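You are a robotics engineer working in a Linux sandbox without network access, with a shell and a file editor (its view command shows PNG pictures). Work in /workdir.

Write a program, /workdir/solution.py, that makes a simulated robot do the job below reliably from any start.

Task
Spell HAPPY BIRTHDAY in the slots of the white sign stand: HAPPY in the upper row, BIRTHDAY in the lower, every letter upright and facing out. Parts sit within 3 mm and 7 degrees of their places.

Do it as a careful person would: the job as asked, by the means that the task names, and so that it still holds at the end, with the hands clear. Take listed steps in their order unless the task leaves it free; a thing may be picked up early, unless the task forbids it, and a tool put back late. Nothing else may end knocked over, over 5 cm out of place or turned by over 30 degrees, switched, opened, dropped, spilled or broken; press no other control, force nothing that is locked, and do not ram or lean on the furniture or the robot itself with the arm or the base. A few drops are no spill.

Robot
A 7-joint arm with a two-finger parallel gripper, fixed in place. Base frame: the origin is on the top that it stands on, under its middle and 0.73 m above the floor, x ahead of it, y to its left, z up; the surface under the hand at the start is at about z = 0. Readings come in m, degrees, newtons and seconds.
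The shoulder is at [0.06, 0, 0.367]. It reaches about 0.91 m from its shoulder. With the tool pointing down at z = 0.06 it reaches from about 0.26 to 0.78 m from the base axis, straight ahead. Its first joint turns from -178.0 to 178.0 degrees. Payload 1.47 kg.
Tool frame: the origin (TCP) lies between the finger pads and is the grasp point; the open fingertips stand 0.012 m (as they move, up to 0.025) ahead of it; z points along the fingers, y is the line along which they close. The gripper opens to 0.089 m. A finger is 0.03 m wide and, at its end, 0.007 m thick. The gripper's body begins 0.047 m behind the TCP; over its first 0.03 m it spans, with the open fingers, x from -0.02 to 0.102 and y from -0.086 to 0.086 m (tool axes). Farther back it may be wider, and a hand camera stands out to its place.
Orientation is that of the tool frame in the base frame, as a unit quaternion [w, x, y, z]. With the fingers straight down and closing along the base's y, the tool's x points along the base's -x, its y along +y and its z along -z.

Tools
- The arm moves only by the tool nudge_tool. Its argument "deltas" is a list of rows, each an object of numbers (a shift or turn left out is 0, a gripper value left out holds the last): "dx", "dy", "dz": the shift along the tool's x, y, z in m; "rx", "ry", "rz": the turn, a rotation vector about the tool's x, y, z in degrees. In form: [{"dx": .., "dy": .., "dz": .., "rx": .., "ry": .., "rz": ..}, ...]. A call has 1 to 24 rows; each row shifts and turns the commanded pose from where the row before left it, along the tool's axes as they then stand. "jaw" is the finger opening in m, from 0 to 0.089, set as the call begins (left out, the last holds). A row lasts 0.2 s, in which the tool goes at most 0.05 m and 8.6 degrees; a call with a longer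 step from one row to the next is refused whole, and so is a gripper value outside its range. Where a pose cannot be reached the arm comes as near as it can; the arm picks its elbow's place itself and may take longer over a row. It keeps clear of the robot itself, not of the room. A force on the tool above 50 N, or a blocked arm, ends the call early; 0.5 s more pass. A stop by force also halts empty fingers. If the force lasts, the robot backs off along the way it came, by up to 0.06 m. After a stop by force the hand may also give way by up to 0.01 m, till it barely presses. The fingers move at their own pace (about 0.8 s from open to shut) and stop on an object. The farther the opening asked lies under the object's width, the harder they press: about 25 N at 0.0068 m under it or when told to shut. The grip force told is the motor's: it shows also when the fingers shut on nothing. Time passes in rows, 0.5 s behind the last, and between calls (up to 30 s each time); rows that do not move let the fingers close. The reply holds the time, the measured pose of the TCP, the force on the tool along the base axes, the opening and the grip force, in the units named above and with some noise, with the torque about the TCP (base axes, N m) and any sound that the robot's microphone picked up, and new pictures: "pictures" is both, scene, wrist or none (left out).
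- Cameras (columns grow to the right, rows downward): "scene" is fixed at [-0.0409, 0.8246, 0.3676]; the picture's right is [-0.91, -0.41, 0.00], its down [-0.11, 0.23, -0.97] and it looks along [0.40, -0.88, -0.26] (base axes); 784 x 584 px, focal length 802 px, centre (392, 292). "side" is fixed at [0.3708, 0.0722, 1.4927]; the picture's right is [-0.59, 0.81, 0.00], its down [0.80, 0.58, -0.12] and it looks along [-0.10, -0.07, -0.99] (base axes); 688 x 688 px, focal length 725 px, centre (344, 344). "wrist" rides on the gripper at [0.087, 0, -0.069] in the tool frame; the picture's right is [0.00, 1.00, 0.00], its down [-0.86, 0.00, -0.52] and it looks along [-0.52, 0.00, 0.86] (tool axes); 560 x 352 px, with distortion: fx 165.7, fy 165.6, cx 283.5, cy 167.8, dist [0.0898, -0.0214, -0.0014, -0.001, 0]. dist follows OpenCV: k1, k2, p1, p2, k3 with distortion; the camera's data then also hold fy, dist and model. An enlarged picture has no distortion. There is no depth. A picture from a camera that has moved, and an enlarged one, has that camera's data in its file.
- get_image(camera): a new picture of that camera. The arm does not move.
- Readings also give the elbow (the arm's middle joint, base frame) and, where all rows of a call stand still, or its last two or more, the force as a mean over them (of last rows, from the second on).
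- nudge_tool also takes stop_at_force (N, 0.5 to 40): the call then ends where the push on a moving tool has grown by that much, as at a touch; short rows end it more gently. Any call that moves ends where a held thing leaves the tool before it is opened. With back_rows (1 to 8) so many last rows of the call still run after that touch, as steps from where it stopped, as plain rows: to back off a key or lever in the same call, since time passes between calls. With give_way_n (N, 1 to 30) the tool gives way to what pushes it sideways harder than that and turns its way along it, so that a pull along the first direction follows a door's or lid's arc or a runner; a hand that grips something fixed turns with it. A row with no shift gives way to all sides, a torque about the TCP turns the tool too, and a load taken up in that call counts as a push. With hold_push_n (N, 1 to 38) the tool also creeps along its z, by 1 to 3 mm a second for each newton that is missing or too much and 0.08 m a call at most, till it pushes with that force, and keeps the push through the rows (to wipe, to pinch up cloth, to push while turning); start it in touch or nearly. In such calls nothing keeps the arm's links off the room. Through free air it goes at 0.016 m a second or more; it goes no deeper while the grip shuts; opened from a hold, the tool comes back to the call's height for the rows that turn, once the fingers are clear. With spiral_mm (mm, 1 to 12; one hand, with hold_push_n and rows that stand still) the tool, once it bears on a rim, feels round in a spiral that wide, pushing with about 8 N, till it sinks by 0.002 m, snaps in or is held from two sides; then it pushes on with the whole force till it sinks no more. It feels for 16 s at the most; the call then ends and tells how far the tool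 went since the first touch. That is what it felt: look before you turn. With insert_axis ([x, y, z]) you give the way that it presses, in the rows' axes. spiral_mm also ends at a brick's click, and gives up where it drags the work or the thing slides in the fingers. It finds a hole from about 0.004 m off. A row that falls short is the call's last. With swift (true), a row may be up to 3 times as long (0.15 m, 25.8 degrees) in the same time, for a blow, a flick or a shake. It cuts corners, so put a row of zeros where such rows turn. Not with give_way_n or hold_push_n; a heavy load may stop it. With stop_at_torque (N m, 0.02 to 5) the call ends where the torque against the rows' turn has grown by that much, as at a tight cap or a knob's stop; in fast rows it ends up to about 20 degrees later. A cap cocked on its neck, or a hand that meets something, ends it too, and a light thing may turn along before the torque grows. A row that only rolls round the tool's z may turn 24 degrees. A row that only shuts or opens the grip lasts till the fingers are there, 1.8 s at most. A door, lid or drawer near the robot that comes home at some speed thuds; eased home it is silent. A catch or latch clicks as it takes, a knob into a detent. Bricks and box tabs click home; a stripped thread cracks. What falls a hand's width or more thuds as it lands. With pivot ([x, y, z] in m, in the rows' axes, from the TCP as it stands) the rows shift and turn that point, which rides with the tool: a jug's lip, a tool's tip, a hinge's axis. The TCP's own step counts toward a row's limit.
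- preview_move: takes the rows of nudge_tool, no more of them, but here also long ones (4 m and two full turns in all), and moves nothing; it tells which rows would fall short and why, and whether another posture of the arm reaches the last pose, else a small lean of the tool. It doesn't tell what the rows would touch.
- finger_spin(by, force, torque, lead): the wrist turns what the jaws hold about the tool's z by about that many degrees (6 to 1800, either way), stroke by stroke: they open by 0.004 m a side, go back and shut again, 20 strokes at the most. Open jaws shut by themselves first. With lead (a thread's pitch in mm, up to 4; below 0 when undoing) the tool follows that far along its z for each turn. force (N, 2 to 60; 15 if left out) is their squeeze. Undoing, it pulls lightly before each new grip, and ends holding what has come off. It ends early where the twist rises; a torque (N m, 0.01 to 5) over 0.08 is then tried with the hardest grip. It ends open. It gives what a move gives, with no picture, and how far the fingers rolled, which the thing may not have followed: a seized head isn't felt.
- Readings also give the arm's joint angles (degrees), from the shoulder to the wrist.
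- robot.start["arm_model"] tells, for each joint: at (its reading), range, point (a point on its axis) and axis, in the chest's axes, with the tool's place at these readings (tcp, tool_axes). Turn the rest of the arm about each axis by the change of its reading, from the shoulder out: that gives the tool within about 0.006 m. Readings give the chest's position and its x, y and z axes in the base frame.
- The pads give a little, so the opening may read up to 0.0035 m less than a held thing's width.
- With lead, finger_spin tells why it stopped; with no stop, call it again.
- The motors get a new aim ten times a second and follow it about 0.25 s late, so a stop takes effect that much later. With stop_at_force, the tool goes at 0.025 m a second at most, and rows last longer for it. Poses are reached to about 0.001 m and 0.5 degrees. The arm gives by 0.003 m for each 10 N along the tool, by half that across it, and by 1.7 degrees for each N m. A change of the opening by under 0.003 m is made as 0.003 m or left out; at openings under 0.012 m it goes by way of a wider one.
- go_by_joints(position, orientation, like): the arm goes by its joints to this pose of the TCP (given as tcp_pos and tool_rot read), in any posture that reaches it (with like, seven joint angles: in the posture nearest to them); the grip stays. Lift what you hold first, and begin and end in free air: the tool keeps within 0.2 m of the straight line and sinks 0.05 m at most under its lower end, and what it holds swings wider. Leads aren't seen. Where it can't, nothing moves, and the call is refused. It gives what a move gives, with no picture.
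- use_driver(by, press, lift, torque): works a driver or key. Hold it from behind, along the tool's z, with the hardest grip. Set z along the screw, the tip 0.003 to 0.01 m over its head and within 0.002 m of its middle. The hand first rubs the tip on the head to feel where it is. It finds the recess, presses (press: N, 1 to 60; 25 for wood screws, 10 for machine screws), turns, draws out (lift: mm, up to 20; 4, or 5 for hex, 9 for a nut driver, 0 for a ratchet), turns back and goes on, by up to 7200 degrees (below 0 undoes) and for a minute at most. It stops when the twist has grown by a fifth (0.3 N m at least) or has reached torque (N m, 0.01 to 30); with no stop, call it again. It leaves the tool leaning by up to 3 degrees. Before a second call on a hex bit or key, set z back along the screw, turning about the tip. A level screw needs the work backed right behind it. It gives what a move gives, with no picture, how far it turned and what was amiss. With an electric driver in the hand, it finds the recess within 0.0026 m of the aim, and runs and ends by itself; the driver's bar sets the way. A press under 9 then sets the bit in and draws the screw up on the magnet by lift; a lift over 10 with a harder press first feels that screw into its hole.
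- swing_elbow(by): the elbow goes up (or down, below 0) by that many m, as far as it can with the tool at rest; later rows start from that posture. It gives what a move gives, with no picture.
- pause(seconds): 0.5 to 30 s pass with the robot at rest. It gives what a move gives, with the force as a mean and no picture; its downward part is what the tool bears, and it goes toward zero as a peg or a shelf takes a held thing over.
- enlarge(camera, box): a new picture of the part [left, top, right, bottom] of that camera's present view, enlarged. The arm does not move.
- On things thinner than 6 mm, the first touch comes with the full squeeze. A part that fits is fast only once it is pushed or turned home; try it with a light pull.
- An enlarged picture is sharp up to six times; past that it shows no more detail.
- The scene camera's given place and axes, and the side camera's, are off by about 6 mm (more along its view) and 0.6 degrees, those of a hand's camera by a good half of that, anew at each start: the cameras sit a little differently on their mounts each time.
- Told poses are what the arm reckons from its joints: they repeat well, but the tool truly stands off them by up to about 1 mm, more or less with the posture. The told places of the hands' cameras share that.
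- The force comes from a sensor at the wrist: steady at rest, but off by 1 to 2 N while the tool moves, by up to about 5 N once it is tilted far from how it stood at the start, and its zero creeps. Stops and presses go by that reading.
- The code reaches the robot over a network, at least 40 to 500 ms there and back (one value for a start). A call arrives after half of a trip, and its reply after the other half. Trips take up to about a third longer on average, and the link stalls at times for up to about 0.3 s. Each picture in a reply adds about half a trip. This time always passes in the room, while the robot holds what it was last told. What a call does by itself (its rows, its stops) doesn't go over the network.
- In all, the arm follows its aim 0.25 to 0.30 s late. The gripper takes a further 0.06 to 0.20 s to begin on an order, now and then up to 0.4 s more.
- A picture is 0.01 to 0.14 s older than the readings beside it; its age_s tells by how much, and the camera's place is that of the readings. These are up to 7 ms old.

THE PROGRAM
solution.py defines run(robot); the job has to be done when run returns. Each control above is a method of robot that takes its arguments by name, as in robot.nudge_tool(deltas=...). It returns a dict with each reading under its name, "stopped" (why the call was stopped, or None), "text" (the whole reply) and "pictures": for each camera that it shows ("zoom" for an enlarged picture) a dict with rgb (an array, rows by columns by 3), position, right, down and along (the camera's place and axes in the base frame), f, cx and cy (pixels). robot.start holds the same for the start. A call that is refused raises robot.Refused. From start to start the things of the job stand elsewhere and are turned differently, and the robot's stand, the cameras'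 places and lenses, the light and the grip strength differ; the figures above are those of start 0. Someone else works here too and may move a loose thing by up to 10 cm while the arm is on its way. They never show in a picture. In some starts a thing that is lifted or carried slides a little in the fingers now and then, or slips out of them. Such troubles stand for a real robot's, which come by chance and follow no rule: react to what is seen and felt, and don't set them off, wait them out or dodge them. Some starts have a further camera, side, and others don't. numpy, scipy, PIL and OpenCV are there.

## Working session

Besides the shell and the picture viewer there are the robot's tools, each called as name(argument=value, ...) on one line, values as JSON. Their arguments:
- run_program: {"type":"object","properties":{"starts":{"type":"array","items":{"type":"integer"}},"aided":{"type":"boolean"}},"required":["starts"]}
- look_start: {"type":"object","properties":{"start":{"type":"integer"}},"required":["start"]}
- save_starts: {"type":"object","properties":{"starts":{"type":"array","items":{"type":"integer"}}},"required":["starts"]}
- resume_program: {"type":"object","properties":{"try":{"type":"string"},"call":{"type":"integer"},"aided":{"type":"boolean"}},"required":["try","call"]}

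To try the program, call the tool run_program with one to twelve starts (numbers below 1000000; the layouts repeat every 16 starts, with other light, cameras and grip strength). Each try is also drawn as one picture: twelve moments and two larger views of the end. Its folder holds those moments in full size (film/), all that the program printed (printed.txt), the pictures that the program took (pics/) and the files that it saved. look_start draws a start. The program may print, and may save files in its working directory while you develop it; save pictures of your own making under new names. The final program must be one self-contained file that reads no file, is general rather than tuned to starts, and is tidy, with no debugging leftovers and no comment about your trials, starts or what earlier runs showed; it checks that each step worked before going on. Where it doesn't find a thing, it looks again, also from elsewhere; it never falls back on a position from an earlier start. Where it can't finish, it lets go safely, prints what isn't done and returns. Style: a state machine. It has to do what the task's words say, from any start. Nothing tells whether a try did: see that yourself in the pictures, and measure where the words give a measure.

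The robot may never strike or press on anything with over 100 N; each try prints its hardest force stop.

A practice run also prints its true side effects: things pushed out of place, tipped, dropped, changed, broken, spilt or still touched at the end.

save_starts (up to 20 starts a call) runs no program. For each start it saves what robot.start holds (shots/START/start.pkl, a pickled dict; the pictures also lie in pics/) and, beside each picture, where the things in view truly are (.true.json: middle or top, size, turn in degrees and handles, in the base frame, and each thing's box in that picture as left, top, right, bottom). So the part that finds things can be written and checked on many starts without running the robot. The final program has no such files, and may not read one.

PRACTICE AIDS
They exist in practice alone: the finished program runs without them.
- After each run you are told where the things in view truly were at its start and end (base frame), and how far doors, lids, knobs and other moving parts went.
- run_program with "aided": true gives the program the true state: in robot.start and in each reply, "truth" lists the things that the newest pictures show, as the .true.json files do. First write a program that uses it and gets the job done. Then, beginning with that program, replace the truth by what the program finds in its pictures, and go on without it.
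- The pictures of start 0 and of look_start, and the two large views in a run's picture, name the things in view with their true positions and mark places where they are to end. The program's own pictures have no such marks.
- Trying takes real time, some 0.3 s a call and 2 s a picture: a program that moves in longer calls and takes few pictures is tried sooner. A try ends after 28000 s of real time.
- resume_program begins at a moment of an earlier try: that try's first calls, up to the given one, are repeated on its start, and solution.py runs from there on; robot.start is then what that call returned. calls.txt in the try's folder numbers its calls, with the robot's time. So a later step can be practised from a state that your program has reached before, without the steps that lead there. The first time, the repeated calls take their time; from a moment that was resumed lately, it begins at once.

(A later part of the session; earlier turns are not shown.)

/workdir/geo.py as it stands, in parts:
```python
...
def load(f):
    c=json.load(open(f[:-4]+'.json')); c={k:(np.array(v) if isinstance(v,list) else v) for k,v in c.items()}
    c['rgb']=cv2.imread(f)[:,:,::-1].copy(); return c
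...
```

View /workdir/v/a.png

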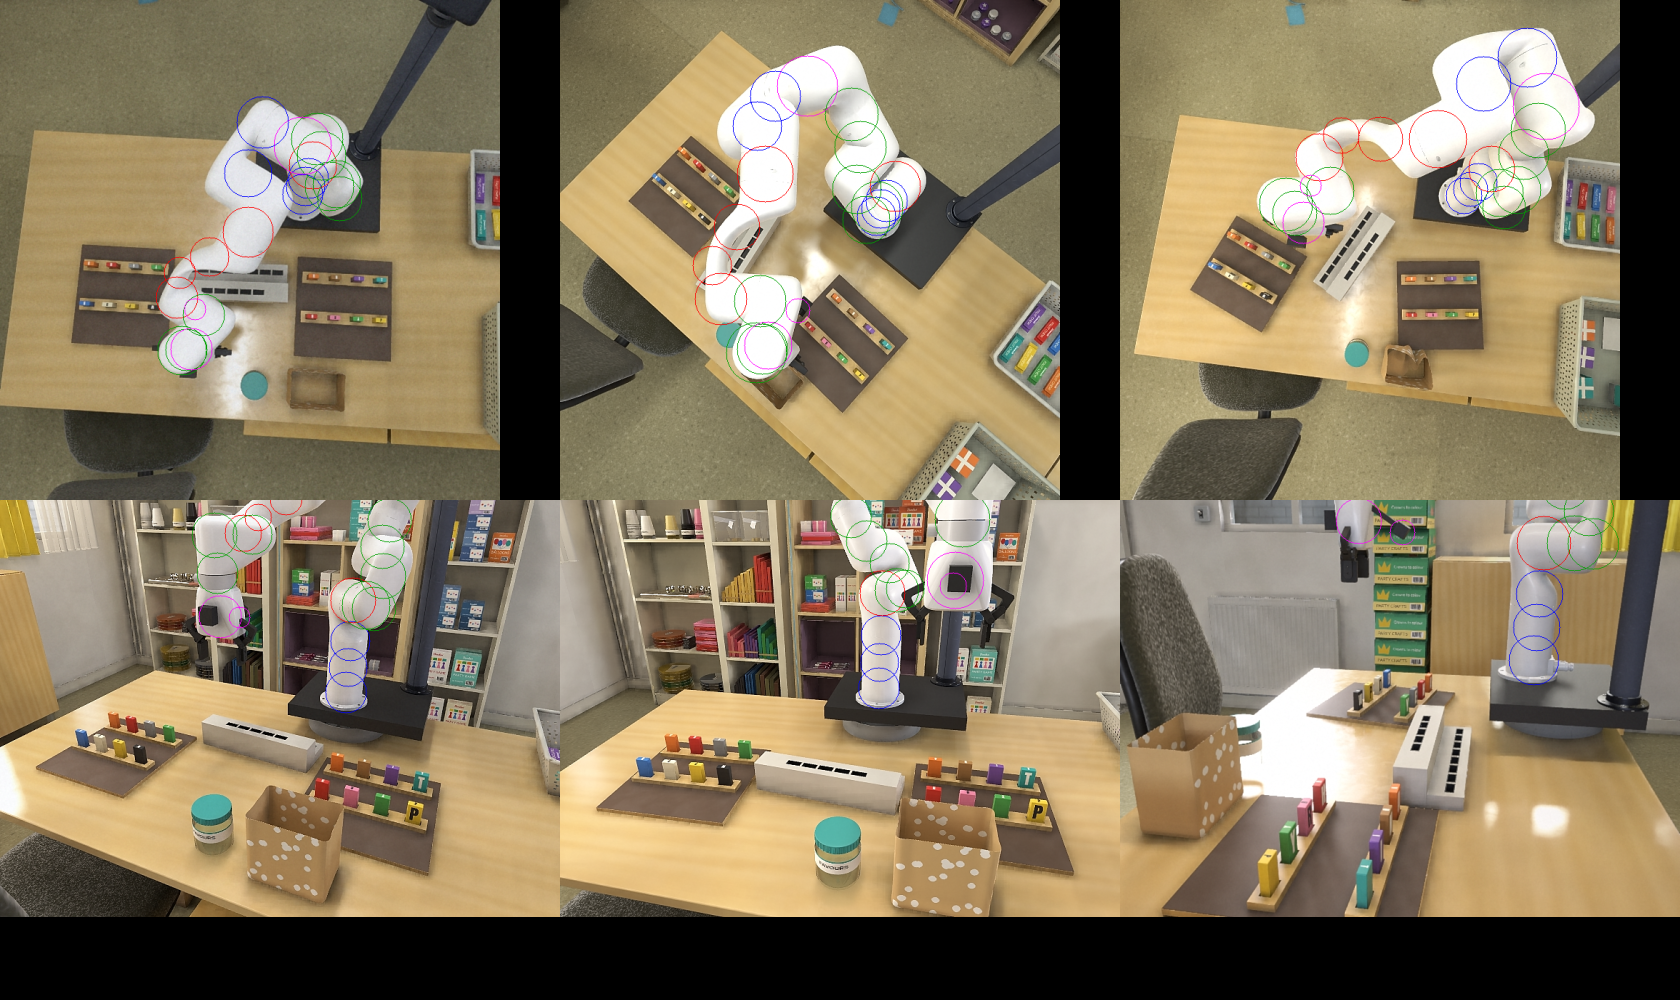

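```bash
cd /workdir; mkdir -p src; cat > src/a_head.py <<'E'
"""Spell HAPPY BIRTHDAY in the sign stand with the letter tiles from the two boards.

All lengths are in metres and all angles in degrees. A pose is a 4 x 4 matrix in the base frame.
The frames of tile, board and stand have z up, x along the reading direction and the front at -y.
"""
import itertools

import cv2
import numpy as np
from scipy.ndimage import gaussian_filter1d
from scipy.spatial.transform import Rotation

# ---------------------------------------------------------------- poses


def pose(position=(0, 0, 0), turn=(0, 0, 0)):
    """The pose at `position`, turned by the rotation vector `turn`."""
    result = np.eye(4)
    result[:3, :3] = Rotation.from_rotvec(turn, degrees=True).as_matrix()
    result[:3, 3] = position
    return result


def shift(x=0.0, y=0.0, z=0.0):
    return pose((x, y, z))


def turn(x=0.0, y=0.0, z=0.0):
    return pose(turn=(x, y, z))


def inv(frame):
    return np.linalg.inv(frame)


def apply(frame, points):
    return np.asarray(points, float) @ frame[:3, :3].T + frame[:3, 3]


def rotation_of(frame):
    return Rotation.from_matrix(frame[:3, :3]).as_rotvec(degrees=True)


def heading(frame):
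    return np.degrees(np.arctan2(frame[1, 0], frame[0, 0]))


def lean(frame):
    """How far the frame's z is from pointing up."""
    return np.degrees(np.arccos(np.clip(frame[2, 2], -1, 1)))


def apart(one, other):
    """Distance and angle between two poses."""
    step = inv(one) @ other
    return np.linalg.norm(step[:3, 3]), np.linalg.norm(rotation_of(step))


def at_height(frame, z):
    return shift(z=z - frame[2, 3]) @ frame


def unit(vectors):
    return vectors / np.maximum(np.linalg.norm(vectors, axis=-1, keepdims=True), 1e-12)


def corners(half):
    return np.array(list(itertools.product((-1, 1), repeat=3))) * half


DOWN = turn(x=180)

E
cat > src/b_kin.py <<'E'

# ---------------------------------------------------------------- arm kinematics

SHOULDER = np.array([0.06, 0.0, 0.367])
UPPER_ARM = np.array([0.0525, 0.0, 0.293])
FOREARM = np.array([-0.0775, 0.0, 0.3426])
HAND = np.array([-0.076, 0.0, 0.247])
TOOL_AT_ZERO = np.diag([-1.0, -1.0, 1.0])
LIMITS = np.array([[-175, 175], [-116, 118], [-175, 175], [28, 181], [-175, 175], [-95, 178], [-175, 175.0]])
LIMIT_COMFORT = np.array([15, 15, 15, 8, 12, 15, 15.0])

# Balls (link, centre, radius) that roughly fill the robot. Link 0 is the fixed part, link 7 the tool.
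INNER_BALLS = [(0, (0, 0, -0.24), 0.055), (0, (0, 0, -0.17), 0.048), (0, (0, 0, -0.1), 0.048),
               (1, (0, 0, 0), 0.052), (2, (0, 0.06, 0), 0.052), (2, (0, 0.095, 0), 0.05),
               (2, (0, 0.075, 0.07), 0.05), (2, (0, 0.02, 0.13), 0.048)]
OUTER_BALLS = [(5, (0, -0.04, -0.11), 0.03), (5, (0, -0.075, -0.05), 0.028), (5, (0, -0.06, 0), 0.04),
               (6, (0, 0, 0), 0.04), (6, (-0.076, 0, 0), 0.045), (6, (-0.076, 0, 0.07), 0.042),
               (7, (0, 0, -0.09), 0.045), (7, (0.085, 0, -0.07), 0.025)]
ELBOW_BALLS = [(2, (0, 0.075, 0.07), 0.05), (2, (0, 0, 0.19), 0.05), (3, (0, 0, 0), 0.06),
               (4, (0, -0.08, 0), 0.05), (4, (-0.06, -0.05, 0.07), 0.05)]
MAST, MAST_RADIUS = np.array([-0.095, 0.165]), 0.03


def about(axis, degrees):
    """A stack of rotation matrices about the y (1) or z (2) axis."""
    cos, sin = np.cos(np.radians(degrees)), np.sin(np.radians(degrees))
    i, j = (axis + 1) % 3, (axis + 2) % 3
    result = np.zeros(cos.shape + (3, 3))
    result[..., axis, axis] = 1
    result[..., i, i], result[..., j, j], result[..., i, j], result[..., j, i] = cos, cos, -sin, sin
    return result


def links(joints):
    """Origins and axes of the links 0 to 7 for a stack of postures."""
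    origins = [np.tile(SHOULDER, (len(joints), 1))]
    axes = [np.tile(np.eye(3), (len(joints), 1, 1))]
    for i in range(7):
        axes.append(axes[-1] @ about(1 if i % 2 else 2, joints[:, i]))
        offset = {2: UPPER_ARM, 4: FOREARM, 6: HAND}.get(i, np.zeros(3))
        origins.append(origins[-1] + axes[-1 if i == 2 else -2] @ offset)
    axes[7] = axes[7] @ TOOL_AT_ZERO
    return origins, axes


def postures(tool, spacing=3.0):
    """The postures that put the tool at a pose, one for each branch and sampled angle of the last joint."""
    plain = np.degrees(np.arctan2(tool[1, 3], tool[0, 3] - SHOULDER[0])) - heading(tool)
    q7 = plain + np.arange(0, 360, spacing)
    hand = tool[:3, :3] @ TOOL_AT_ZERO @ about(2, -q7)
    wrist = tool[:3, 3] - SHOULDER - hand @ HAND
    upper, fore = np.linalg.norm(UPPER_ARM), np.linalg.norm(FOREARM)
    straight = np.arctan2(UPPER_ARM[0], UPPER_ARM[2]) - np.arctan2(FOREARM[0], FOREARM[2])
    found = []
    with np.errstate(invalid="ignore"):
        q4 = np.degrees(straight + np.arccos(((wrist ** 2).sum(1) - upper ** 2 - fore ** 2) / (2 * upper * fore)))
        in_forearm = about(1, -q4) @ UPPER_ARM + FOREARM
        in_hand = np.einsum("nji,nj->ni", hand, wrist)
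        roll = np.degrees(np.arcsin(-in_hand[:, 1] / in_forearm[:, 0]))
        for q5, sign in itertools.product((roll, 180 - roll), (1, -1)):
            q6 = np.degrees(np.arctan2(in_forearm[:, 0] * np.cos(np.radians(q5)), in_forearm[:, 2])
                            - np.arctan2(in_hand[:, 0], in_hand[:, 2]))
            arm = hand @ about(1, -q6) @ about(2, -q5) @ about(1, -q4)
            q1 = np.degrees(np.arctan2(sign * arm[:, 1, 2], sign * arm[:, 0, 2]))
            q2 = np.degrees(sign * np.arccos(np.clip(arm[:, 2, 2], -1, 1)))
            q3 = np.degrees(np.arctan2(sign * arm[:, 2, 1], -sign * arm[:, 2, 0]))
            found.append(np.stack([q1, q2, q3, q4, q5, q6, q7], 1))
    found = np.concatenate(found)
    middle = LIMITS.mean(1)
    found = (found[np.isfinite(found).all(1)] - middle + 180) % 360 - 180 + middle
    return found[((found > LIMITS[:, 0] + 2) & (found < LIMITS[:, 1] - 2)).all(1)]


def strain(joints):
    """How awkward postures are: near a joint's end, near the robot's own body, or with the elbow swung out."""
    origins, axes = links(joints)

    def placed(balls):
        return (np.stack([origins[k] + axes[k] @ np.array(centre, float) for k, centre, _ in balls], 1),
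                np.array([radius for _, _, radius in balls]))

    (inner, inner_r), (outer, outer_r), (elbow, elbow_r) = map(placed, (INNER_BALLS, OUTER_BALLS, ELBOW_BALLS))
    gap = (np.linalg.norm(inner[:, :, None] - outer[:, None], axis=-1) - inner_r[:, None] - outer_r).min((1, 2))
    gap = np.minimum(gap, (np.linalg.norm(elbow[..., :2] - MAST, axis=-1) - elbow_r - MAST_RADIUS).min(1))
    margin = np.minimum(joints - LIMITS[:, 0], LIMITS[:, 1] - joints)
    swing = np.degrees(np.arcsin(np.minimum(np.abs(axes[4][:, 2, 1]), 1)))
    return (150 * (np.maximum(1 - margin / LIMIT_COMFORT, 0) ** 2).sum(1) + 1000 * (margin < 1).any(1)
            + 150 * np.maximum(1 - gap / 0.06, 0) ** 2 + swing + 1000 * (origins[3][:, 2] < 0.3)
            + 0.25 * np.abs(joints[:, 4]) + 0.15 * np.abs(joints[:, 2]))


def follow(joints, target):
    """Predict a straight move from each posture: the end postures and the worst strain on the way."""
    origins, axes = links(joints)
    start, start_axes = origins[7], axes[7]
    swing = Rotation.from_matrix(target[:3, :3] @ start_axes[0].T).as_rotvec()
    length = max(np.linalg.norm(target[:3, 3] - start[0]), 0.3 * np.linalg.norm(swing), 1e-3)
    steps = int(np.ceil(length / 0.006))
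    worst = np.zeros(len(joints))
    for share in np.arange(1, steps + 1) / steps:
        aim = start + (target[:3, 3] - start) * share
        aim_axes = Rotation.from_rotvec(swing * share).as_matrix() @ start_axes
        before = joints
        for _ in range(2):
            origins, axes = links(joints)
            spins = np.stack([axes[i + 1][:, :, 1 if i % 2 else 2] for i in range(7)], 1)
            arms = origins[7][:, None] - np.stack(origins[1:], 1)
            jacobian = np.concatenate([np.cross(spins, arms), spins], 2)
            error = np.concatenate([aim - origins[7], 0.5 * np.cross(axes[7], aim_axes, axis=1).sum(2)], 1)
            square = jacobian.transpose(0, 2, 1) @ jacobian + 1e-6 * np.eye(6)
            joints = joints + np.degrees(jacobian @ np.linalg.solve(square, error[..., None]))[..., 0]
        degrees_per_mm = np.abs(joints - before).max(1) * steps / length / 1000
        short = np.linalg.norm(error[:, :3], axis=1) > 0.002
        worst = np.maximum(worst, strain(joints) + 25 * degrees_per_mm + 1000 * short)
    return joints, worst


def plan(path):
    """Postures for a path's first pose from which straight moves reach the others: (costs, postures), best first."""
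    if any(len(postures(tool, 6.0)) == 0 for tool in path[1:]):
        return np.zeros(0), np.zeros((0, 7))
    first = postures(path[0])
    if len(first) == 0:
        return np.zeros(0), first
    cost = strain(first)
    keep = np.argsort(cost)[:60]
    first, cost, joints = first[keep], cost[keep], first[keep]
    for tool in path[1:]:
        joints, worst = follow(joints, tool)
        cost = np.maximum(cost, worst)
    order = [i for i in np.argsort(cost) if cost[i] < 1000]
    return cost[order], first[order]


def path_cost(path):
    costs, _ = plan(path)
    return costs[0] if len(costs) else np.inf

E
cat > t_plan.py <<'E'
import json,glob,time
exec(open('src/a_head.py').read()+open('src/b_kin.py').read())
np.set_printoptions(suppress=True,precision=2,linewidth=200)
def truth(s):
    best=[]
    for f in glob.glob(f'shots/{s}/pics/*.true.json'): best+=json.load(open(f))['things']
    st=[t for t in best if t['name']=='sign stand'][0]
    return st,list({tuple(t['centre']):t for t in best if t['name']=='letter tile'}.values())
if __name__=='__main__':
  print(strain(np.array([[-76.0,-10.4,48.2,164.7,-160.3,-23.7,-132.5],[-77.6, -1.9, 56.4, 163.6, -174.8, -17.6, -112.2],[46.3, -12.9, -52.8, 165.6, 154.3, -24.5, 111.9],[6.25, 3.18, -22.72, 124.73, 1.57, 52.32, 162.64],[-39.7, -25.3, -0.2, 154.8, 0.0, 50.4, -9.9]])))
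  for s in range(16):
    st,tiles=truth(s);S=pose([*st['centre'][:2],0],[0,0,st['yaw']]);t0=time.time()
    out=[]
    for n,y,z in((8,-0.031,0.056),(5,0.03,0.098)):
        for i in range(n):
            cs=[]
            for side in(0,180):
                T=S@shift((i-(n-1)/2)*0.035,y,z)@turn(z=side)@DOWN
                c,Q=plan([at_height(T,0.2),T]);cs.append(int(c[0]) if len(c) else -1)
            if max(cs)>60 or min(cs)<0: out.append((round(float(np.hypot(T[0,3]-0.06,T[1,3])),3),cs,Q[0].round().astype(int).tolist() if len(Q) else None))
    print(s,round(time.time()-t0,1),'slots',[o[:2] for o in out], min(out)[2] if out else '')
    out=[]
    for t in tiles:
        cs=[]
        for side in(0,180):
            for tilt in(0,8,-8,16,-16,24,-24):
                T=pose(t['centre'],[0,0,t['yaw']])@shift(z=0.024)@turn(z=side)@DOWN@turn(y=tilt)
                c=path_cost([at_height(T,0.2),T])
                if c<150:break
            cs.append((int(c) if c<1e4 else -1,tilt))
        if max(cs)[0]>60 or min(cs)[0]<0 or cs[0][1] or cs[1][1]: out.append((round(float(np.hypot(T[0,3]-0.06,T[1,3])),3),cs))
    print('     tiles',out)
E
python3 t_plan.py
```

```text
[ 255.81 1411.16   60.33    9.67    0.12]
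0 0.5 slots [] 
     tiles []
1 0.5 slots [] 
     tiles [(0.733, [(5, 8), (5, -8)]), (0.231, [(52, 8), (52, -8)])]
2 0.5 slots [(0.15, [-1, -1]), (0.182, [-1, -1]), (0.215, [-1, -1]), (0.351, [5, 62]), (0.386, [5, 61]), (0.188, [-1, -1]), (0.223, [69, 69]), (0.258, [8, 84]), (0.293, [6, 67]), (0.328, [5, 63])] None
     tiles []
3 0.5 slots [(0.204, [-1, -1]), (0.216, [-1, -1]), (0.233, [-1, -1])] None
     tiles [(0.21, [(67, 8), (53, 8)])]
4 0.5 slots [(0.143, [-1, -1]), (0.155, [-1, -1]), (0.174, [-1, -1]), (0.197, [-1, -1]), (0.223, [-1, -1]), (0.218, [81, 81])] None
     tiles [(0.21, [(67, 8), (53, 8)])]
5 0.5 slots [(0.213, [-1, -1])] None
     tiles [(0.752, [(7, 16), (7, -16)])]
6 0.5 slots [] 
     tiles []
7 0.5 slots [(0.187, [-1, -1]), (0.205, [-1, -1]), (0.227, [-1, -1]), (0.252, [62, 62])] None
     tiles []
8 0.5 slots [(0.223, [79, 79]), (0.193, [-1, -1])] None
     tiles [(0.771, [(7, 16), (7, -16)]), (0.728, [(10, 8), (10, -8)])]
9 0.5 slots [] 
     tiles []
10 0.5 slots [] 
     tiles [(0.784, [(-1, -24), (-1, -24)]), (0.742, [(9, 16), (9, -16)])]
11 0.5 slots [(0.203, [-1, -1])] None
     tiles [(0.752, [(7, 16), (7, -16)])]
12 0.5 slots [(0.216, [-1, -1]), (0.231, [-1, -1]), (0.25, [73, 73])] None
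     tiles [(0.185, [(53, 8), (55, 8)]), (0.218, [(113, 0), (113, 0)])]
13 0.5 slots [(0.149, [-1, -1]), (0.155, [-1, -1]), (0.169, [-1, -1]), (0.188, [-1, -1]), (0.211, [-1, -1]), (0.237, [-1, -1]), (0.218, [80, 80])] None
     tiles [(0.213, [(42, 8), (52, 8)])]
14 0.5 slots [] 
     tiles [(0.22, [(101, 0), (101, 0)]), (0.731, [(6, 8), (6, -8)])]
15 0.5 slots [] 
     tiles []
```

```bash
cd /workdir; cat > t_plan2.py <<'E'
exec(open('src/a_head.py').read()+open('src/b_kin.py').read())
np.set_printoptions(suppress=True,precision=0,linewidth=200)
for r in [0.143,0.17,0.20,0.22,0.24]:
  for top in [0.2,0.14,0.12]:
    T=shift(0.06+r*np.cos(-0.5),r*np.sin(-0.5),0.056)@turn(z=-94)@DOWN
    Q=postures(at_height(T,top),2.0);c0=strain(Q);E,w=follow(Q,T);c=np.maximum(c0,w)
    for i in np.argsort(c)[:2]: print(r,top,len(Q),int(c0[i]),int(c[i]),Q[i],E[i],strain(E[i:i+1]))
  Q=postures(T);c=strain(Q);print('   bottom',[(Q[i],int(c[i])) for i in np.argsort(c)[:2]])
E
python3 t_plan2.py
```

```text
0.143 0.2 157 127 1177 [  51.   81. -120.  173. -121.  -85.  151.] [ 37.  59. -72. 178. -73. -59. 133.] [158.]
0.143 0.2 157 113 1179 [  53.   78. -121.  172. -122.  -82.  153.] [ 35.  54. -73. 179. -74. -54. 131.] [167.]
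0.143 0.14 162 148 1176 [  52.   73. -103.  177. -104.  -74.  149.] [ 36.  57. -72. 178. -73. -57. 132.] [161.]
0.143 0.14 162 165 1184 [  51.   81. -101.  177. -101.  -82.  147.] [ 40.  67. -71. 177. -72. -66. 136.] [145.]
0.143 0.12 162 160 1176 [ 51.  68. -97. 177. -98. -69. 147.] [ 36.  56. -73. 179. -73. -55. 131.] [164.]
0.143 0.12 162 356 1412 [ 72. -68. -83. 177.  98. -69. -17.] [  87.  -56. -107.  179.   73.  -55.   -1.] [371.]
   bottom [(array([ -5.,  10.,  -1., 170., 132.,   0., -43.]), 43), (array([ -1.,  10.,  -3., 170., 129.,   1., -40.]), 43)]
0.17 0.2 186 134 1102 [  59.   60. -119.  165. -125.  -68.  167.] [ 29.  39. -72. 174. -79. -37. 132.] [71.]
0.17 0.2 186 119 1104 [  58.   63. -118.  166. -124.  -70.  165.] [ 31.  44. -73. 174. -79. -42. 134.] [73.]
0.17 0.14 158 97 1094 [  56.   47. -106.  169. -115.  -51.  163.] [ 26.  32. -71. 175. -79. -31. 129.] [69.]
0.17 0.14 158 93 1097 [  55.   51. -105.  169. -113.  -54.  161.] [ 28.  38. -72. 174. -79. -36. 132.] [70.]
0.17 0.12 158 85 1090 [  52.   43. -100.  170. -110.  -46.  159.] [ 26.  33. -71. 175. -79. -32. 129.] [69.]
0.17 0.12 158 88 1093 [  51.   47.  -99.  170. -107.  -50.  157.] [ 29.  38. -72. 174. -79. -37. 132.] [70.]
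   bottom [(array([ -53.,   10.,   -0.,  169., -112.,   -0.,  152.]), 27), (array([ -60.,   10.,    6.,  170., -109.,    1.,  149.]), 29)]
0.2 0.2 255 65 1094 [ 42. -24. -57. 153. 151. -44. -77.] [ 138.  -16. -149.  162.  116.   -9.  -34.] [60.]
0.2 0.2 255 66 1096 [ 44. -25. -58. 154. 150. -44. -75.] [ 137.  -16. -147.  162.  113.  -10.  -31.] [59.]
0.2 0.14 185 62 1094 [ 66.  -9. -87. 154. 160. -28. -89.] [ 138.  -17. -149.  161.  117.   -9.  -36.] [60.]
0.2 0.14 185 74 1094 [ 69. -32. -80. 160. 126. -40. -49.] [ 109.  -24. -120.  167.   90.  -21.  -10.] [79.]
0.2 0.12 181 138 1060 [ -60.    5.   35.  154.  172.  -22. -105.] [-33.  18.  13. 154. 155.  -9. -82.] [45.]
0.2 0.12 181 138 1060 [   3.    5.  -35.  154. -172.  -22. -125.] [ -24.   18.  -13.  154. -155.   -9. -148.] [45.]
   bottom [(array([-63.,  11.,  12., 169., -89.,   2., 131.]), 26), (array([-29.,  11., -21., 170., -84.,  -4., 128.]), 27)]
0.22 0.2 250 119 121 [ 76. -77. -71. 158. 112. -84. -31.] [  83.  -76. -106.  161.   80.  -71.  -22.] [105.]
0.22 0.2 250 126 127 [  46.   77. -109.  158. -112.  -84.  161.] [ 39.  76. -74. 161. -80. -71. 153.] [100.]
0.22 0.14 241 80 98 [-29. -27.   0. 179.   0.  28.  65.] [-29.   8.  -0. 176.  -0.  -4.  65.] [27.]
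0.22 0.14 241 142 144 [ 78. -84. -85. 161.  97. -86. -27.] [  81.  -84. -105.  160.   78.  -79.  -24.] [109.]
0.22 0.12 233 84 84 [ -58.    8.   33.  150.  169.  -24. -101.] [-35.  20.  15. 150. 155. -12. -83.] [46.]
0.22 0.12 233 84 84 [   0.    8.  -33.  150. -169.  -24. -129.] [ -22.   20.  -15.  150. -155.  -12. -147.] [46.]
   bottom [(array([-28.,   9., -15., 173., -47.,  -3.,  98.]), 16), (array([-27.,   9., -15., 174., -43.,  -3.,  95.]), 16)]
0.24 0.2 248 75 75 [-29. -37.   0. 172.   0.  45.  65.] [-29.   9.   0. 173.   0.  -2.  65.] [0.]
0.24 0.2 248 92 98 [ 72. -54. -74. 151. 121. -66. -45.] [  93.  -52. -110.  157.   90.  -48.  -23.] [87.]
0.24 0.14 238 8 19 [-29. -21.   0. 175.   0.  27.  65.] [-29.   9.  -0. 173.  -0.  -2.  65.] [0.]
0.24 0.14 238 83 83 [ -66.    8.   42.  146.  168.  -29. -101.] [-40.  22.  20. 147. 148. -14. -76.] [47.]
0.24 0.12 236 11 19 [-29. -15.   0. 175.   0.  20.  65.] [-29.   9.  -0. 173.  -0.  -2.  65.] [0.]
0.24 0.12 236 56 60 [-57.  12.  33. 146. 165. -25. -97.] [-38.  22.  17. 146. 152. -14. -81.] [47.]
   bottom [(array([-29.,   9.,  -0., 173.,   0.,  -2.,  65.]), 0), (array([-29.,   9.,  -1., 173.,  -4.,  -2.,  68.]), 1)]
```

```bash
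cd /workdir; sed -i 's/        for _ in range(2):\n            origins/XX/' src/b_kin.py; python3 - <<'E'
s=open('src/b_kin.py').read()
s=s.replace("for _ in range(2):","for _ in range(3):").replace("np.ceil(length / 0.006)","np.ceil(length / 0.005)").replace("[:60]","[:120]")
open('src/b_kin.py','w').write(s)
E
cat > t_plan2.py <<'E'
exec(open('src/a_head.py').read()+open('src/b_kin.py').read())
np.set_printoptions(suppress=True,precision=0,linewidth=200)
for az in [-0.5,0.9]:
 for r in [0.143,0.17,0.20,0.215,0.23]:
  for out in [0,0.05,0.1]:
    T=shift(0.06+r*np.cos(az),r*np.sin(az),0.056)@turn(z=-94)@DOWN
    A=shift(out*np.cos(az),out*np.sin(az))@at_height(T,0.18)
    c,Q=plan([A,at_height(T,0.13),T])
    if len(c):
        M,_=follow(Q[:1],at_height(T,0.13));E,_=follow(M,T);print(az,r,out,int(c[0]),Q[0],M[0],E[0])
    else: print(az,r,out,None)
E
python3 t_plan2.py
```

```text
-0.5 0.143 0 177 [  53.   77. -115.  174. -117.  -80.  152.] [  52.   69. -101.  177. -102.  -70.  149.] [ 36.  57. -70. 178. -71. -56. 132.]
-0.5 0.143 0.05 175 [  49.   75. -108.  164. -111.  -80.  158.] [  51.   71. -100.  177. -101.  -72.  148.] [ 37.  59. -70. 178. -71. -58. 133.]
-0.5 0.143 0.1 409 [ 78. -73. -78. 154. 108. -80. -34.] [ 71. -71. -80. 177. 101. -72. -18.] [  86.  -59. -110.  178.   71.  -59.   -2.]
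-0.5 0.17 0 109 [  55.   65. -113.  168. -118.  -70.  161.] [  51.   58. -100.  171. -105.  -60.  156.] [ 34.  51. -72. 173. -78. -49. 137.]
-0.5 0.17 0.05 117 [  47.   74. -105.  159. -109.  -81.  161.] [ 49.  72. -97. 172. -99. -74. 152.] [ 39.  67. -72. 172. -75. -65. 142.]
-0.5 0.17 0.1 195 [ 79. -59. -82. 147. 114. -68. -43.] [ 71. -55. -79. 171. 107. -58. -26.] [  90.  -48. -108.  173.   78.  -46.   -5.]
-0.5 0.2 0 96 [ 45. -19. -62. 154. 152. -39. -79.] [ 76. -11. -95. 155. 155. -26. -83.] [ 138.  -16. -148.  162.  115.  -10.  -33.]
-0.5 0.2 0.05 91 [  77.   -8. -100.  143.  167.  -37. -100.] [  82.   -7. -104.  154.  163.  -25.  -93.] [ 140.  -17. -152.  160.  125.   -9.  -44.]
-0.5 0.2 0.1 89 [  98.  -18. -117.  133.  155.  -41.  -88.] [  85.   -6. -109.  154.  166.  -25.  -97.] [ 141.  -17. -154.  159.  128.   -9.  -48.]
-0.5 0.215 0 84 [ 56. -22. -71. 152. 147. -41. -73.] [ 80. -18. -96. 154. 142. -30. -68.] [ 125.  -20. -137.  160.  109.  -15.  -29.]
-0.5 0.215 0.05 76 [-92.  10.  69. 140. 165. -38. -97.] [-87.   9.  65. 151. 160. -26. -90.] [-43.  19.  28. 155. 130. -12. -52.]
-0.5 0.215 0.1 71 [-74.  18.  54. 129. 158. -42. -91.] [-81.   8.  58. 151. 165. -26. -96.] [-40.  19.  25. 154. 136. -12. -60.]
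-0.5 0.23 0 52 [-25. -36.  -5. 175.  -4.  41.  68.] [-25. -21.  -5. 177.  -5.  24.  68.] [-29.   8.   3. 175.   9.  -3.  59.]
-0.5 0.23 0.05 48 [-29. -22.   0. 166.   0.  36.  65.] [-29. -21.   0. 177.   0.  24.  65.] [-29.   8.  -0. 175.  -0.  -3.  65.]
-0.5 0.23 0.1 48 [-29. -11.   0. 156.   0.  35.  65.] [-29. -21.   0. 177.   0.  24.  65.] [-29.   8.  -0. 175.  -0.  -3.  65.]
0.9 0.143 0 406 [152. -83. -66. 175. 115. -85.  62.] [152. -76. -82. 177.  99. -76.  63.] [ 164.  -64. -110.  178.   71.  -64.   76.]
0.9 0.143 0.05 407 [156. -83. -73. 165. 108. -87.  56.] [153. -80. -83. 177.  98. -80.  64.] [ 163.  -68. -111.  177.   70.  -68.   74.]
0.9 0.143 0.1 409 [158. -73. -78. 154. 108. -80.  47.] [152. -71. -80. 177. 101. -72.  63.] [ 166.  -59. -110.  178.   71.  -59.   78.]
0.9 0.17 0 200 [152. -76. -69. 169. 113. -80.  56.] [154. -72. -83. 172. 100. -73.  59.] [ 164.  -66. -108.  172.   76.  -64.   69.]
0.9 0.17 0.05 200 [156. -74. -75. 159. 109. -81.  50.] [154. -72. -83. 172.  99. -74.  59.] [ 164.  -67. -108.  172.   75.  -65.   69.]
0.9 0.17 0.1 200 [161. -73. -80. 148. 107. -81.  44.] [154. -72. -83. 172. 100. -73.  59.] [ 164.  -67. -108.  172.   75.  -64.   69.]
0.9 0.2 0 88 [ 156.   21. -117.  155. -150.  -39.  -73.] [ 128.   13.  -87.  156. -151.  -27.  -71.] [  67.   16.  -34.  163. -111.  -10. -121.]
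0.9 0.2 0.05 82 [ 128.    9.  -83.  143. -165.  -37.  -52.] [ 123.    8.  -78.  154. -161.  -25.  -58.] [  63.   17.  -29.  160. -122.   -9. -108.]
0.9 0.2 0.1 80 [ 105.   18.  -63.  133. -155.  -41.  -61.] [ 118.    6.  -71.  154. -166.  -25.  -52.] [  62.   17.  -26.  159. -128.   -9. -101.]
0.9 0.215 0 83 [ 150.   19. -110.  151. -151.  -39.  -70.] [ 121.   15.  -81.  153. -147.  -28.  -75.] [  74.   20.  -39.  159. -114.  -13. -115.]
0.9 0.215 0.05 73 [ 115.   10.  -69.  140. -165.  -38.  -52.] [ 110.    9.  -65.  151. -160.  -26.  -59.] [  66.   19.  -28.  155. -130.  -12.  -97.]
0.9 0.215 0.1 71 [  97.   18.  -54.  129. -158.  -42.  -58.] [ 104.    8.  -58.  151. -165.  -26.  -54.] [  63.   19.  -25.  154. -136.  -12.  -89.]
0.9 0.23 0 48 [ 52. -36.  -0. 175.  -0.  41. 146.] [ 52. -21.  -0. 177.  -0.  24. 146.] [ 52.   8.   0. 175.   0.  -3. 146.]
0.9 0.23 0.05 48 [ 52. -22.  -0. 166.  -0.  36. 146.] [ 52. -21.  -0. 177.  -0.  24. 146.] [ 52.   8.   0. 175.   0.  -3. 146.]
0.9 0.23 0.1 48 [ 52. -11.  -0. 156.  -0.  35. 146.] [ 52. -21.  -0. 177.  -0.  24. 146.] [ 52.   8.   0. 175.   0.  -3. 146.]
```

```bash
cd /workdir; cat > src/c_view.py <<'E'

# ---------------------------------------------------------------- pictures

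TIP_OPEN, TIP_SHUT, JAW_MAX = 0.012, 0.025, 0.089


def camera_pose(picture):
    result = shift(*picture["position"])
    result[:3, :3] = Rotation.from_matrix(np.array([picture[k] for k in ("right", "down", "along")]).T).as_matrix()
    return result


def tip_reach(jaw):
    """How far the fingertips stand ahead of the TCP."""
    return TIP_SHUT - (TIP_SHUT - TIP_OPEN) * (jaw / JAW_MAX) ** 2.5


def gripper_boxes(jaw):
    """Boxes (pose in the tool frame, half size) that cover the gripper's body, fingers and finger links."""
    tip, boxes = tip_reach(jaw), [(shift(z=-0.1), np.array([0.037, 0.06, 0.056]))]
    for side in (1, -1):
        for thick, front, back in ((0.009, 0.002, 0.014), (0.015, -0.010, 0.03), (0.026, -0.024, 0.05),
                                   (0.05, -0.040, 0.09)):
            middle = shift(y=side * (jaw / 2 - 0.001 + thick / 2), z=tip + (front - back) / 2)
            boxes.append((middle, np.array([0.017, thick / 2 + 0.001, (front + back) / 2])))
    return boxes


def hidden(eye, points, boxes):
    """Which points are hidden from the eye by any of the boxes."""
    result = np.zeros(len(points), bool)
    for frame, half in boxes:
        back = inv(frame)
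        origin = apply(back, eye)
        ray = apply(back, points) - origin
        ray[np.abs(ray) < 1e-9] = 1e-9
        one, other = (-half - origin) / ray, (half - origin) / ray
        enter, leave = np.minimum(one, other).max(1), np.maximum(one, other).min(1)
        result |= (enter < leave) & (enter < 1) & (leave > 0)
    return result

E
cat > src/e_arm.py <<'E'

# ---------------------------------------------------------------- moving

TRAVEL_Z = 0.19
CLEAR_Z = 0.125


class Setback(Exception):
    """A step did not work out."""


class Arm:
    """Keeps track of the arm's state and turns poses into calls."""

    def __init__(self, robot):
        self.robot = robot
        self.note(robot.start)
        self.aim = self.tool
        self.lens = robot.start["pictures"]["wrist"]
        self.mount = inv(self.tool) @ camera_pose(self.lens)

    def note(self, reply):
        self.tool = shift(*reply["tcp_pos"])
        self.tool[:3, :3] = Rotation.from_quat(np.roll(reply["tool_rot"], -1)).as_matrix()
        self.joints = np.array(reply["joint angles"], float)
        self.jaw = reply["grip_width"]
        self.force = np.array(reply["ft_force"], float)
        self.reply = reply

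    def arrived(self, target):
        """Whether the last move ended at its target; if not, the next one starts from where the tool is."""
        distance, angle = apart(self.tool, target)
        reached = not self.reply["stopped"] and distance < 0.002 and angle < 1.5
        self.aim = target if reached else self.tool
        return reached

    def rows(self, targets, step):
        rows, now = [], self.aim
        for target in targets:
            distance, angle = apart(now, target)
            count = int(np.ceil(max(distance / step, angle / min(8.0, 400 * step), 1)))
            travel, spin = (target[:3, 3] - now[:3, 3]) / count, rotation_of(inv(now) @ target) / count
            for _ in range(count):
                along = now[:3, :3].T @ travel
                rows.append(dict(zip(("dx", "dy", "dz", "rx", "ry", "rz"), map(float, [*along, *spin]))))
                now = now @ pose(along, spin)
        return rows

    def line(self, *targets, step=0.03, **options):
        """Move straight through the poses; tell whether the last one was reached."""
        rows = self.rows(targets, step)
        for first in range(0, len(rows), 24):
            self.note(self.robot.nudge_tool(deltas=rows[first:first + 24], **options))
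            if self.reply["stopped"]:
                break
        return self.arrived(targets[-1])

    def set_jaw(self, jaw):
        self.line(self.aim, jaw=float(jaw))

    def jump(self, target, like):
        quaternion = np.roll(Rotation.from_matrix(target[:3, :3]).as_quat(), 1)
        try:
            self.note(self.robot.go_by_joints(position=target[:3, 3].tolist(), orientation=quaternion.tolist(),
                                              like=like.tolist()))
        except self.robot.Refused:
            return False
        return self.arrived(target)

    @staticmethod
    def stays_high(start, end):
        """Whether a move by the joints keeps the hand and a held tile over everything on the table."""
        origins, axes = links(np.linspace(start, end, 25))
        extremes = np.array([(0, 0, 0.055), (0.1, 0, -0.05), (0, 0.06, 0), (0, -0.06, 0)])
        lowest = (origins[7][:, None, 2] + axes[7][:, 2] @ extremes.T).min(1)
        return lowest.min() > min(CLEAR_Z, lowest[0], lowest[-1]) - 0.002

    def travel(self, target, like):
        """Go by the joints, over a high stop if the direct way dips or is refused."""
        if self.stays_high(self.joints, like) and self.jump(target, like):
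            return True
        for share, z in ((0.5, 0.3), (0.0, 0.28), (1.0, 0.28), (0.5, 0.4)):
            place = (1 - share) * self.tool[:2, 3] + share * target[:2, 3] - SHOULDER[:2]
            place = SHOULDER[:2] + unit(place) * np.clip(np.linalg.norm(place), 0.36, 0.6)
            middle = (1 - share) * self.joints + share * like
            bearing = np.degrees(np.arctan2(place[1], place[0] - SHOULDER[0]))
            stop = pose((*place, z), (0, 0, bearing - np.clip(middle[6], -150, 150))) @ DOWN
            _, options = plan([stop])
            if (len(options) and self.stays_high(self.joints, options[0]) and self.stays_high(options[0], like)
                    and self.jump(stop, options[0]) and self.jump(target, like)):
                return True
        return False

E
cat > ex.py <<'E'

import pickle,time
np.set_printoptions(suppress=True,precision=4,linewidth=200)
def run(robot):
    arm=Arm(robot);log=[]
    T0=robot.start['truth'];st=[t for t in T0 if t['name']=='sign stand'][0];tiles=[t for t in T0 if t['name']=='letter tile']
    print(len(tiles))
    def say(tag,target=None):
        r=arm.reply;e='' if target is None else ((arm.tool[:3,3]-target[:3,3])*1000).round(1)
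        print(tag,e,r['joint angles'],'F',r['ft_force'],'g',r['grip_width'],r['grip_force'],'t',r['time_s'],[l for l in r['text'].split('\n') if ': [' not in l and not l.startswith(('time_s','grip_'))] or '')
    def zoom(tag,P=None):
        nonlocal st
        box=[0,0,560,352]
        if P is not None:
            L=arm.lens;c=apply(inv(arm.tool@arm.mount),P);c[:,2]=np.maximum(c[:,2],0.01);xy=c[:,:2]/c[:,2:];r2=np.minimum((xy**2).sum(1,keepdims=True),3)
            uv=xy*(1+L['dist'][0]*r2+L['dist'][1]*r2**2)*L['f']+[L['cx'],L['cy']]
            box=np.clip(np.r_[uv.min(0),uv.max(0)],0,[560,352,560,352]).tolist()
        r=robot.enlarge(camera='wrist',box=box);log.append(dict(tag=tag,pic=r['pictures']['zoom'],truth=r['truth'],tool=arm.tool,jaw=arm.jaw,joints=arm.joints))
        for t in r['truth']:
            if t['name']=='sign stand':
                if np.linalg.norm(np.subtract(t['centre'],st['centre']))>0.0015: print('STAND MOVED',st,t)
                st=t
        return r['truth']
    def goto(paths):
        res=[(plan(p),p) for p in paths];res=[(c[i]+3*k,Q[i],p) for k,((c,Q),p) in enumerate(res) for i in range(0,min(len(c),12),4)]
        for c,q,p in sorted(res,key=lambda r:r[0]):
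            if arm.travel(p[0],q): print('  goto cost',int(c),q.round());say('  jump',p[0]);return p
            print('  refused',q.round())
        raise Setback
    def approach(T,low):
        out=unit(T[:2,3]-SHOULDER[:2])
        return [[shift(*(out*o))@at_height(T,TRAVEL_Z),at_height(T,low),T] for o in (0,0.06,-0.04)]
    try:
        for az in(-50,0,50):
            T=shift(0.06)@turn(z=az)@shift(0.45,0,0.35)@turn(z=90)@DOWN;goto([[T]]);zoom('survey')
        S=pose([*st['centre'][:2],0],[0,0,st['yaw']])
        for yaw in(0,90,180,270):
            P=apply(S@shift(z=0.033),corners(np.array([0.15,0.054,0.033])))
            try: goto([[S@turn(z=yaw+d)@shift(-0.05,0,0.22)@DOWN] for d in(0,25,-25)]);zoom('cal',P)
            except Setback: print('no cal view')
        C=np.array([t['centre'] for t in tiles]);left=np.array([1,2,6,7,8,9,12]);right=np.array([0,3,4,5,10,11])
        for ids in(left,right):
            B=pose([*((C[ids[[0,1]]].mean(0) if ids is left else (C[5]+C[4])/2)[:2]),0],[0,0,tiles[ids[0]]['yaw']])
            for sg in(-1,1):
                try:
                    goto([[B@shift(0,sg*0.17,0)@turn(z=sg*90+d)@shift(-0.087,0,0.2)@DOWN@turn(y=-tl)] for tl in(15,0) for d in(0,25,-25,70,-70)])
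                    for y in(-0.055,0.055): zoom('board',apply(B@shift(0,y,0.035),corners(np.array([0.125,0.02,0.03]))))
                    zoom('boardall',apply(B@shift(0,0,0.035),corners(np.array([0.14,0.17,0.03]))))
                except Setback: print('no board view')
        for k in [5,6,7,8,9,10,11,12,0,1,2,3,4]:
            t=tiles[k];print('== tile',k,t['centre'])
            def slot():
                S=pose([*st['centre'][:2],0],[0,0,st['yaw']])
                return S@(shift((k-2)*0.035,0.03,0.066) if k<5 else shift((k-8.5)*0.035,-0.031,0.024))
            tile=pose(t['centre'],[0,0,t['yaw']]);best=None
            for tilt in(0,8,-8,16,-16,22,-22):
                for side in(0,180):
                    G=shift(z=0.024)@turn(z=side)@DOWN@turn(y=tilt)
                    c1=min(path_cost(p) for p in approach(tile@G,0.11))
                    if c1>400:continue
                    c=c1+min(path_cost(p) for p in approach(slot()@shift(z=0.008)@G,0.135 if k>4 else 0.175))+4*abs(tilt)
                    if best is None or c<best[0]:best=(c,G,tilt,side)
                if best and best[0]<4*abs(tilt)+32:break
            c,G,tilt,side=best;print('  grasp',int(c),tilt,side)
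            p=goto(approach(tile@G,0.11));arm.line(p[1],jaw=0.034);say('  hover',p[1])
            tr=zoom(f'hover{k}',apply(tile,corners(np.array([0.04,0.04,0.035]))))
            near=min([u for u in tr if u['name']=='letter tile'],key=lambda u:np.linalg.norm(np.subtract(u['centre'],t['centre'])))
            if np.linalg.norm(np.subtract(near['centre'],t['centre']))>0.0015: print('TILE MOVED',t,near); zoom('moved'); continue
            arm.line(p[2],step=0.01,stop_at_force=5);say('  down',p[2])
            zoom(f'pre{k}',apply(tile,corners(np.array([0.025,0.025,0.035]))))
            arm.set_jaw(0.004);say('  shut',p[2])
            arm.line(p[1],p[0],step=0.02);say('  lift',p[0])
            tr=zoom(f'held{k}',apply(arm.tool@inv(G),corners(np.array([0.022,0.02,0.034]))))
            if arm.jaw<0.007: print('LOST');zoom('lost');arm.set_jaw(0.03);continue
            p=goto(approach(slot()@shift(z=0.008)@G,0.135 if k>4 else 0.175));
            tr=zoom(f'arrive{k}')
            if arm.jaw<0.007: print('LOST');zoom('lost');arm.set_jaw(0.03);continue
            A=at_height(slot()@G,p[1][2,3]);arm.line(A,step=0.015);say('  over',A)
            zoom(f'over{k}',np.r_[apply(slot(),corners(np.array([0.06,0.05,0.001]))),apply(arm.tool@inv(G),corners(np.array([0.022,0.02,0.034])))])
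            A=slot()@shift(z=0.034)@G;arm.line(A,step=0.01,stop_at_force=4);say('  low',A)
            tr=zoom(f'low{k}',np.r_[apply(slot(),corners(np.array([0.035,0.03,0.001]))),apply(arm.tool@inv(G),corners(np.array([0.022,0.02,0.034])))])
            near=min([u for u in tr if u['name']=='letter tile'],key=lambda u:np.linalg.norm(u['centre']-(arm.tool@inv(G))[:3,3]));print('  in hand',(apply(G@inv(arm.tool),near['centre'])*1000).round(1),near['tilt'])
            A=slot()@shift(z=0.002)@G;arm.line(A,step=0.004,stop_at_force=5);say('  insert',A);print('  depth',round(1000*(slot()[2,3]-((arm.tool@inv(G))[2,3]-0.026)),1))
            arm.set_jaw(0.024);arm.line(p[1],step=0.015);say('  up',p[1])
            tr=zoom(f'placed{k}',apply(slot()@shift(z=0.01),corners(np.array([0.06,0.04,0.03]))))
            near=min([u for u in tr if u['name']=='letter tile'],key=lambda u:np.linalg.norm(u['centre']-slot()[:3,3]));print('  placed',(apply(inv(slot()),near['centre'])*1000).round(1),near['tilt'],near['yaw'],near['foot_top_z'])
            arm.line(p[0]);say('  away',p[0])
        goto([[pose([*st['centre'][:2],0],[0,0,st['yaw']])@turn(z=yaw)@shift(-0.05,0,0.25)@DOWN] for yaw in (-90,0,180,90)]);zoom('end')
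    finally:
        pickle.dump(log,open('log.pkl','wb'))
E
cat src/a_head.py src/b_kin.py src/c_view.py src/e_arm.py ex.py > solution.py
```

```text
(no output)
```

run_program(starts=[4], aided=true)

```text
start 4: the program crashed; ended at 106 s after 119 calls; force stops 0; side effects: sign tile5 is still touched; picture: runs/005_start4/film.png
truly, at the start (base frame, m): sign stand middle [0.219, -0.168, 0.033], turned -94.0 degrees; letter tile middle [0.31, -0.515, 0.035], turned -91.0 degrees; letter tile middle [0.265, 0.047, 0.035], turned -90.0 degrees; letter tile middle [0.375, 0.233, 0.035], turned 90.0 degrees; letter tile middle [0.42, -0.454, 0.035], turned -91.0 degrees; letter tile middle [0.311, -0.391, 0.035], turned -91.0 degrees; letter tile middle [0.419, -0.578, 0.035], turned -91.0 degrees; letter tile middle [0.265, 0.171, 0.035], turned -90.0 degrees; letter tile middle [0.375, 0.109, 0.035], turned -90.0 degrees; letter tile middle [0.265, 0.233, 0.035], turned 90.0 degrees; letter tile middle [0.375, 0.047, 0.035], turned -90.0 degrees; letter tile middle [0.42, -0.516, 0.035], turned -91.0 degrees; letter tile middle [0.309, -0.577, 0.035], turned -91.0 degrees; letter tile middle [0.375, 0.171, 0.035], turned -90.0 degrees; spare letter middle [0.421, -0.392, 0.035], turned -91.0 degrees; spare letter middle [0.31, -0.453, 0.035], turned -91.0 degrees
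truly, at the end (base frame, m): sign stand middle [0.219, -0.168, 0.033], turned -94.0 degrees; letter tile middle [0.31, -0.515, 0.035], turned -91.0 degrees; letter tile middle [0.265, 0.047, 0.035], turned -90.0 degrees; letter tile middle [0.375, 0.233, 0.035], turned 90.0 degrees; letter tile middle [0.42, -0.454, 0.035], turned -91.0 degrees; letter tile middle [0.311, -0.391, 0.035], turned -91.0 degrees; letter tile middle [0.405, -0.108, 0.376], turned 44.0 degrees; letter tile middle [0.265, 0.171, 0.035], turned -90.0 degrees; letter tile middle [0.375, 0.109, 0.035], turned -90.0 degrees; letter tile middle [0.265, 0.233, 0.035], turned 90.0 degrees; letter tile middle [0.375, 0.047, 0.035], turned -90.0 degrees; letter tile middle [0.42, -0.516, 0.035], turned -91.0 degrees; letter tile middle [0.309, -0.577, 0.035], turned -91.0 degrees; letter tile middle [0.375, 0.171, 0.035], turned -90.0 degrees; favour jar lid middle [0.565, -0.1, 0.081], turned 90.0 degrees; favour jar middle [0.565, -0.1, 0.043], turned 90.0 degrees
 0.   46. -162.]
  jump [ 0.4 -0.4  0.8] [-48.0, -29.6, -2.7, 163.2, -1.9, 46.3, -160.0] F [-0.1, 0.1, -0.1] g 0.0887 0.1 t 22.4 
  goto cost 19 [-20. -34. -22. 164. -16.  48. 157.]
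  jump [ 0.2 -0.2  0.2] [-20.8, -33.3, -20.4, 164.3, -15.0, 48.2, 156.3] F [-0.1, 0.0, 0.0] g 0.0887 0.0 t 29.4 
  goto cost 17 [  38.  -42.   -0.  174.    0.   48. -142.]
  jump [-0.2  0.2 -0.1] [39.5, -41.7, -1.6, 174.1, -1.2, 47.4, -140.9] F [-0.1, -0.1, -0.2] g 0.0887 0.0 t 36.1 
  goto cost 3 [  9.   3.  11. 134.   5.  57.  16.]
  jump [ 0.3 -0.6  0.3] [12.7, 3.0, 6.8, 134.4, 5.4, 56.9, 16.2] F [-0.1, -0.2, 0.1] g 0.0887 0.1 t 40.3 
  goto cost 6 [-67.  18.  -2. 118.  23.  41.  95.]
  jump [-0.9 -0.6 -0.1] [-67.0, 18.0, -2.7, 118.0, 23.3, 40.5, 94.2] F [-0.3, -0.1, -0.2] g 0.0887 0.0 t 42.9 
  goto cost 6 [-49.  46.   3.  70. -13.  75. -41.]
  jump [ 0.1 -0.6  0.2] [-49.9, 46.5, 3.7, 69.1, -13.7, 75.5, -41.4] F [-0.4, 0.0, 0.0] g 0.0887 0.1 t 46.6 
== tile 5 [0.419, -0.578, 0.035]
  grasp 100 8 180
  goto cost 7 [ -59.   62.   -2.   43.    6.   82. -150.]
  jump [0.1 0.1 0.1] [-60.4, 61.8, 2.1, 43.5, 2.3, 81.5, -148.7] F [-0.3, -0.2, -0.5] g 0.0887 0.1 t 51.9 
  hover [-0.1  0.3 -1. ] [-59.1, 66.7, -0.9, 47.8, 5.2, 72.3, -150.4] F [0.2, 0.0, -0.4] g 0.0339 0.2 t 53.3 
  down [ 0.3  0.5 -0. ] [-59.2, 72.3, -0.6, 46.0, 5.0, 68.6, -150.5] F [-0.2, -0.1, -0.2] g 0.0339 0.2 t 56.1 
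  shut [0.3 0.4 0.1] [-59.2, 72.3, -0.6, 46.0, 5.0, 68.5, -150.5] F [-0.4, -0.2, -0.1] g 0.0119 18.7 t 57.6 
  lift [-0.3  0.4 -1.2] [-59.6, 62.4, -0.1, 42.6, 4.3, 82.2, -149.5] F [-0.5, 0.0, -0.4] g 0.0119 18.4 t 59.8 
  refused [ -44.  -16.    8.  161. -166.  -40.   46.]
  refused [ -48.   -5.   17.  150. -166.  -40.   52.]
  refused [ -32.  -16.   -2.  161. -170.  -40.   52.]
  refused [ 38. -34. -51. 163. 154. -44. 106.]
  refused [ 55. -23. -70. 150. 159. -41.  97.]
  refused [ 58. -27. -71. 151. 154. -42. 103.]
  refused [ -50.  -26.    7.  168. -166.  -43.   40.]
  refused [ -54.  -26.   11.  169. -164.  -43.   37.]
  refused [ 37. -48. -45. 171. 149. -50. 118.]
Traceback (most recent call last):
  File "solution.py", line 419, in run
    p=goto(approach(slot()@shift(z=0.008)@G,0.135 if k>4 else 0.175));
  File "solution.py", line 373, in goto
    raise Setback
<run_path>.Setback
```

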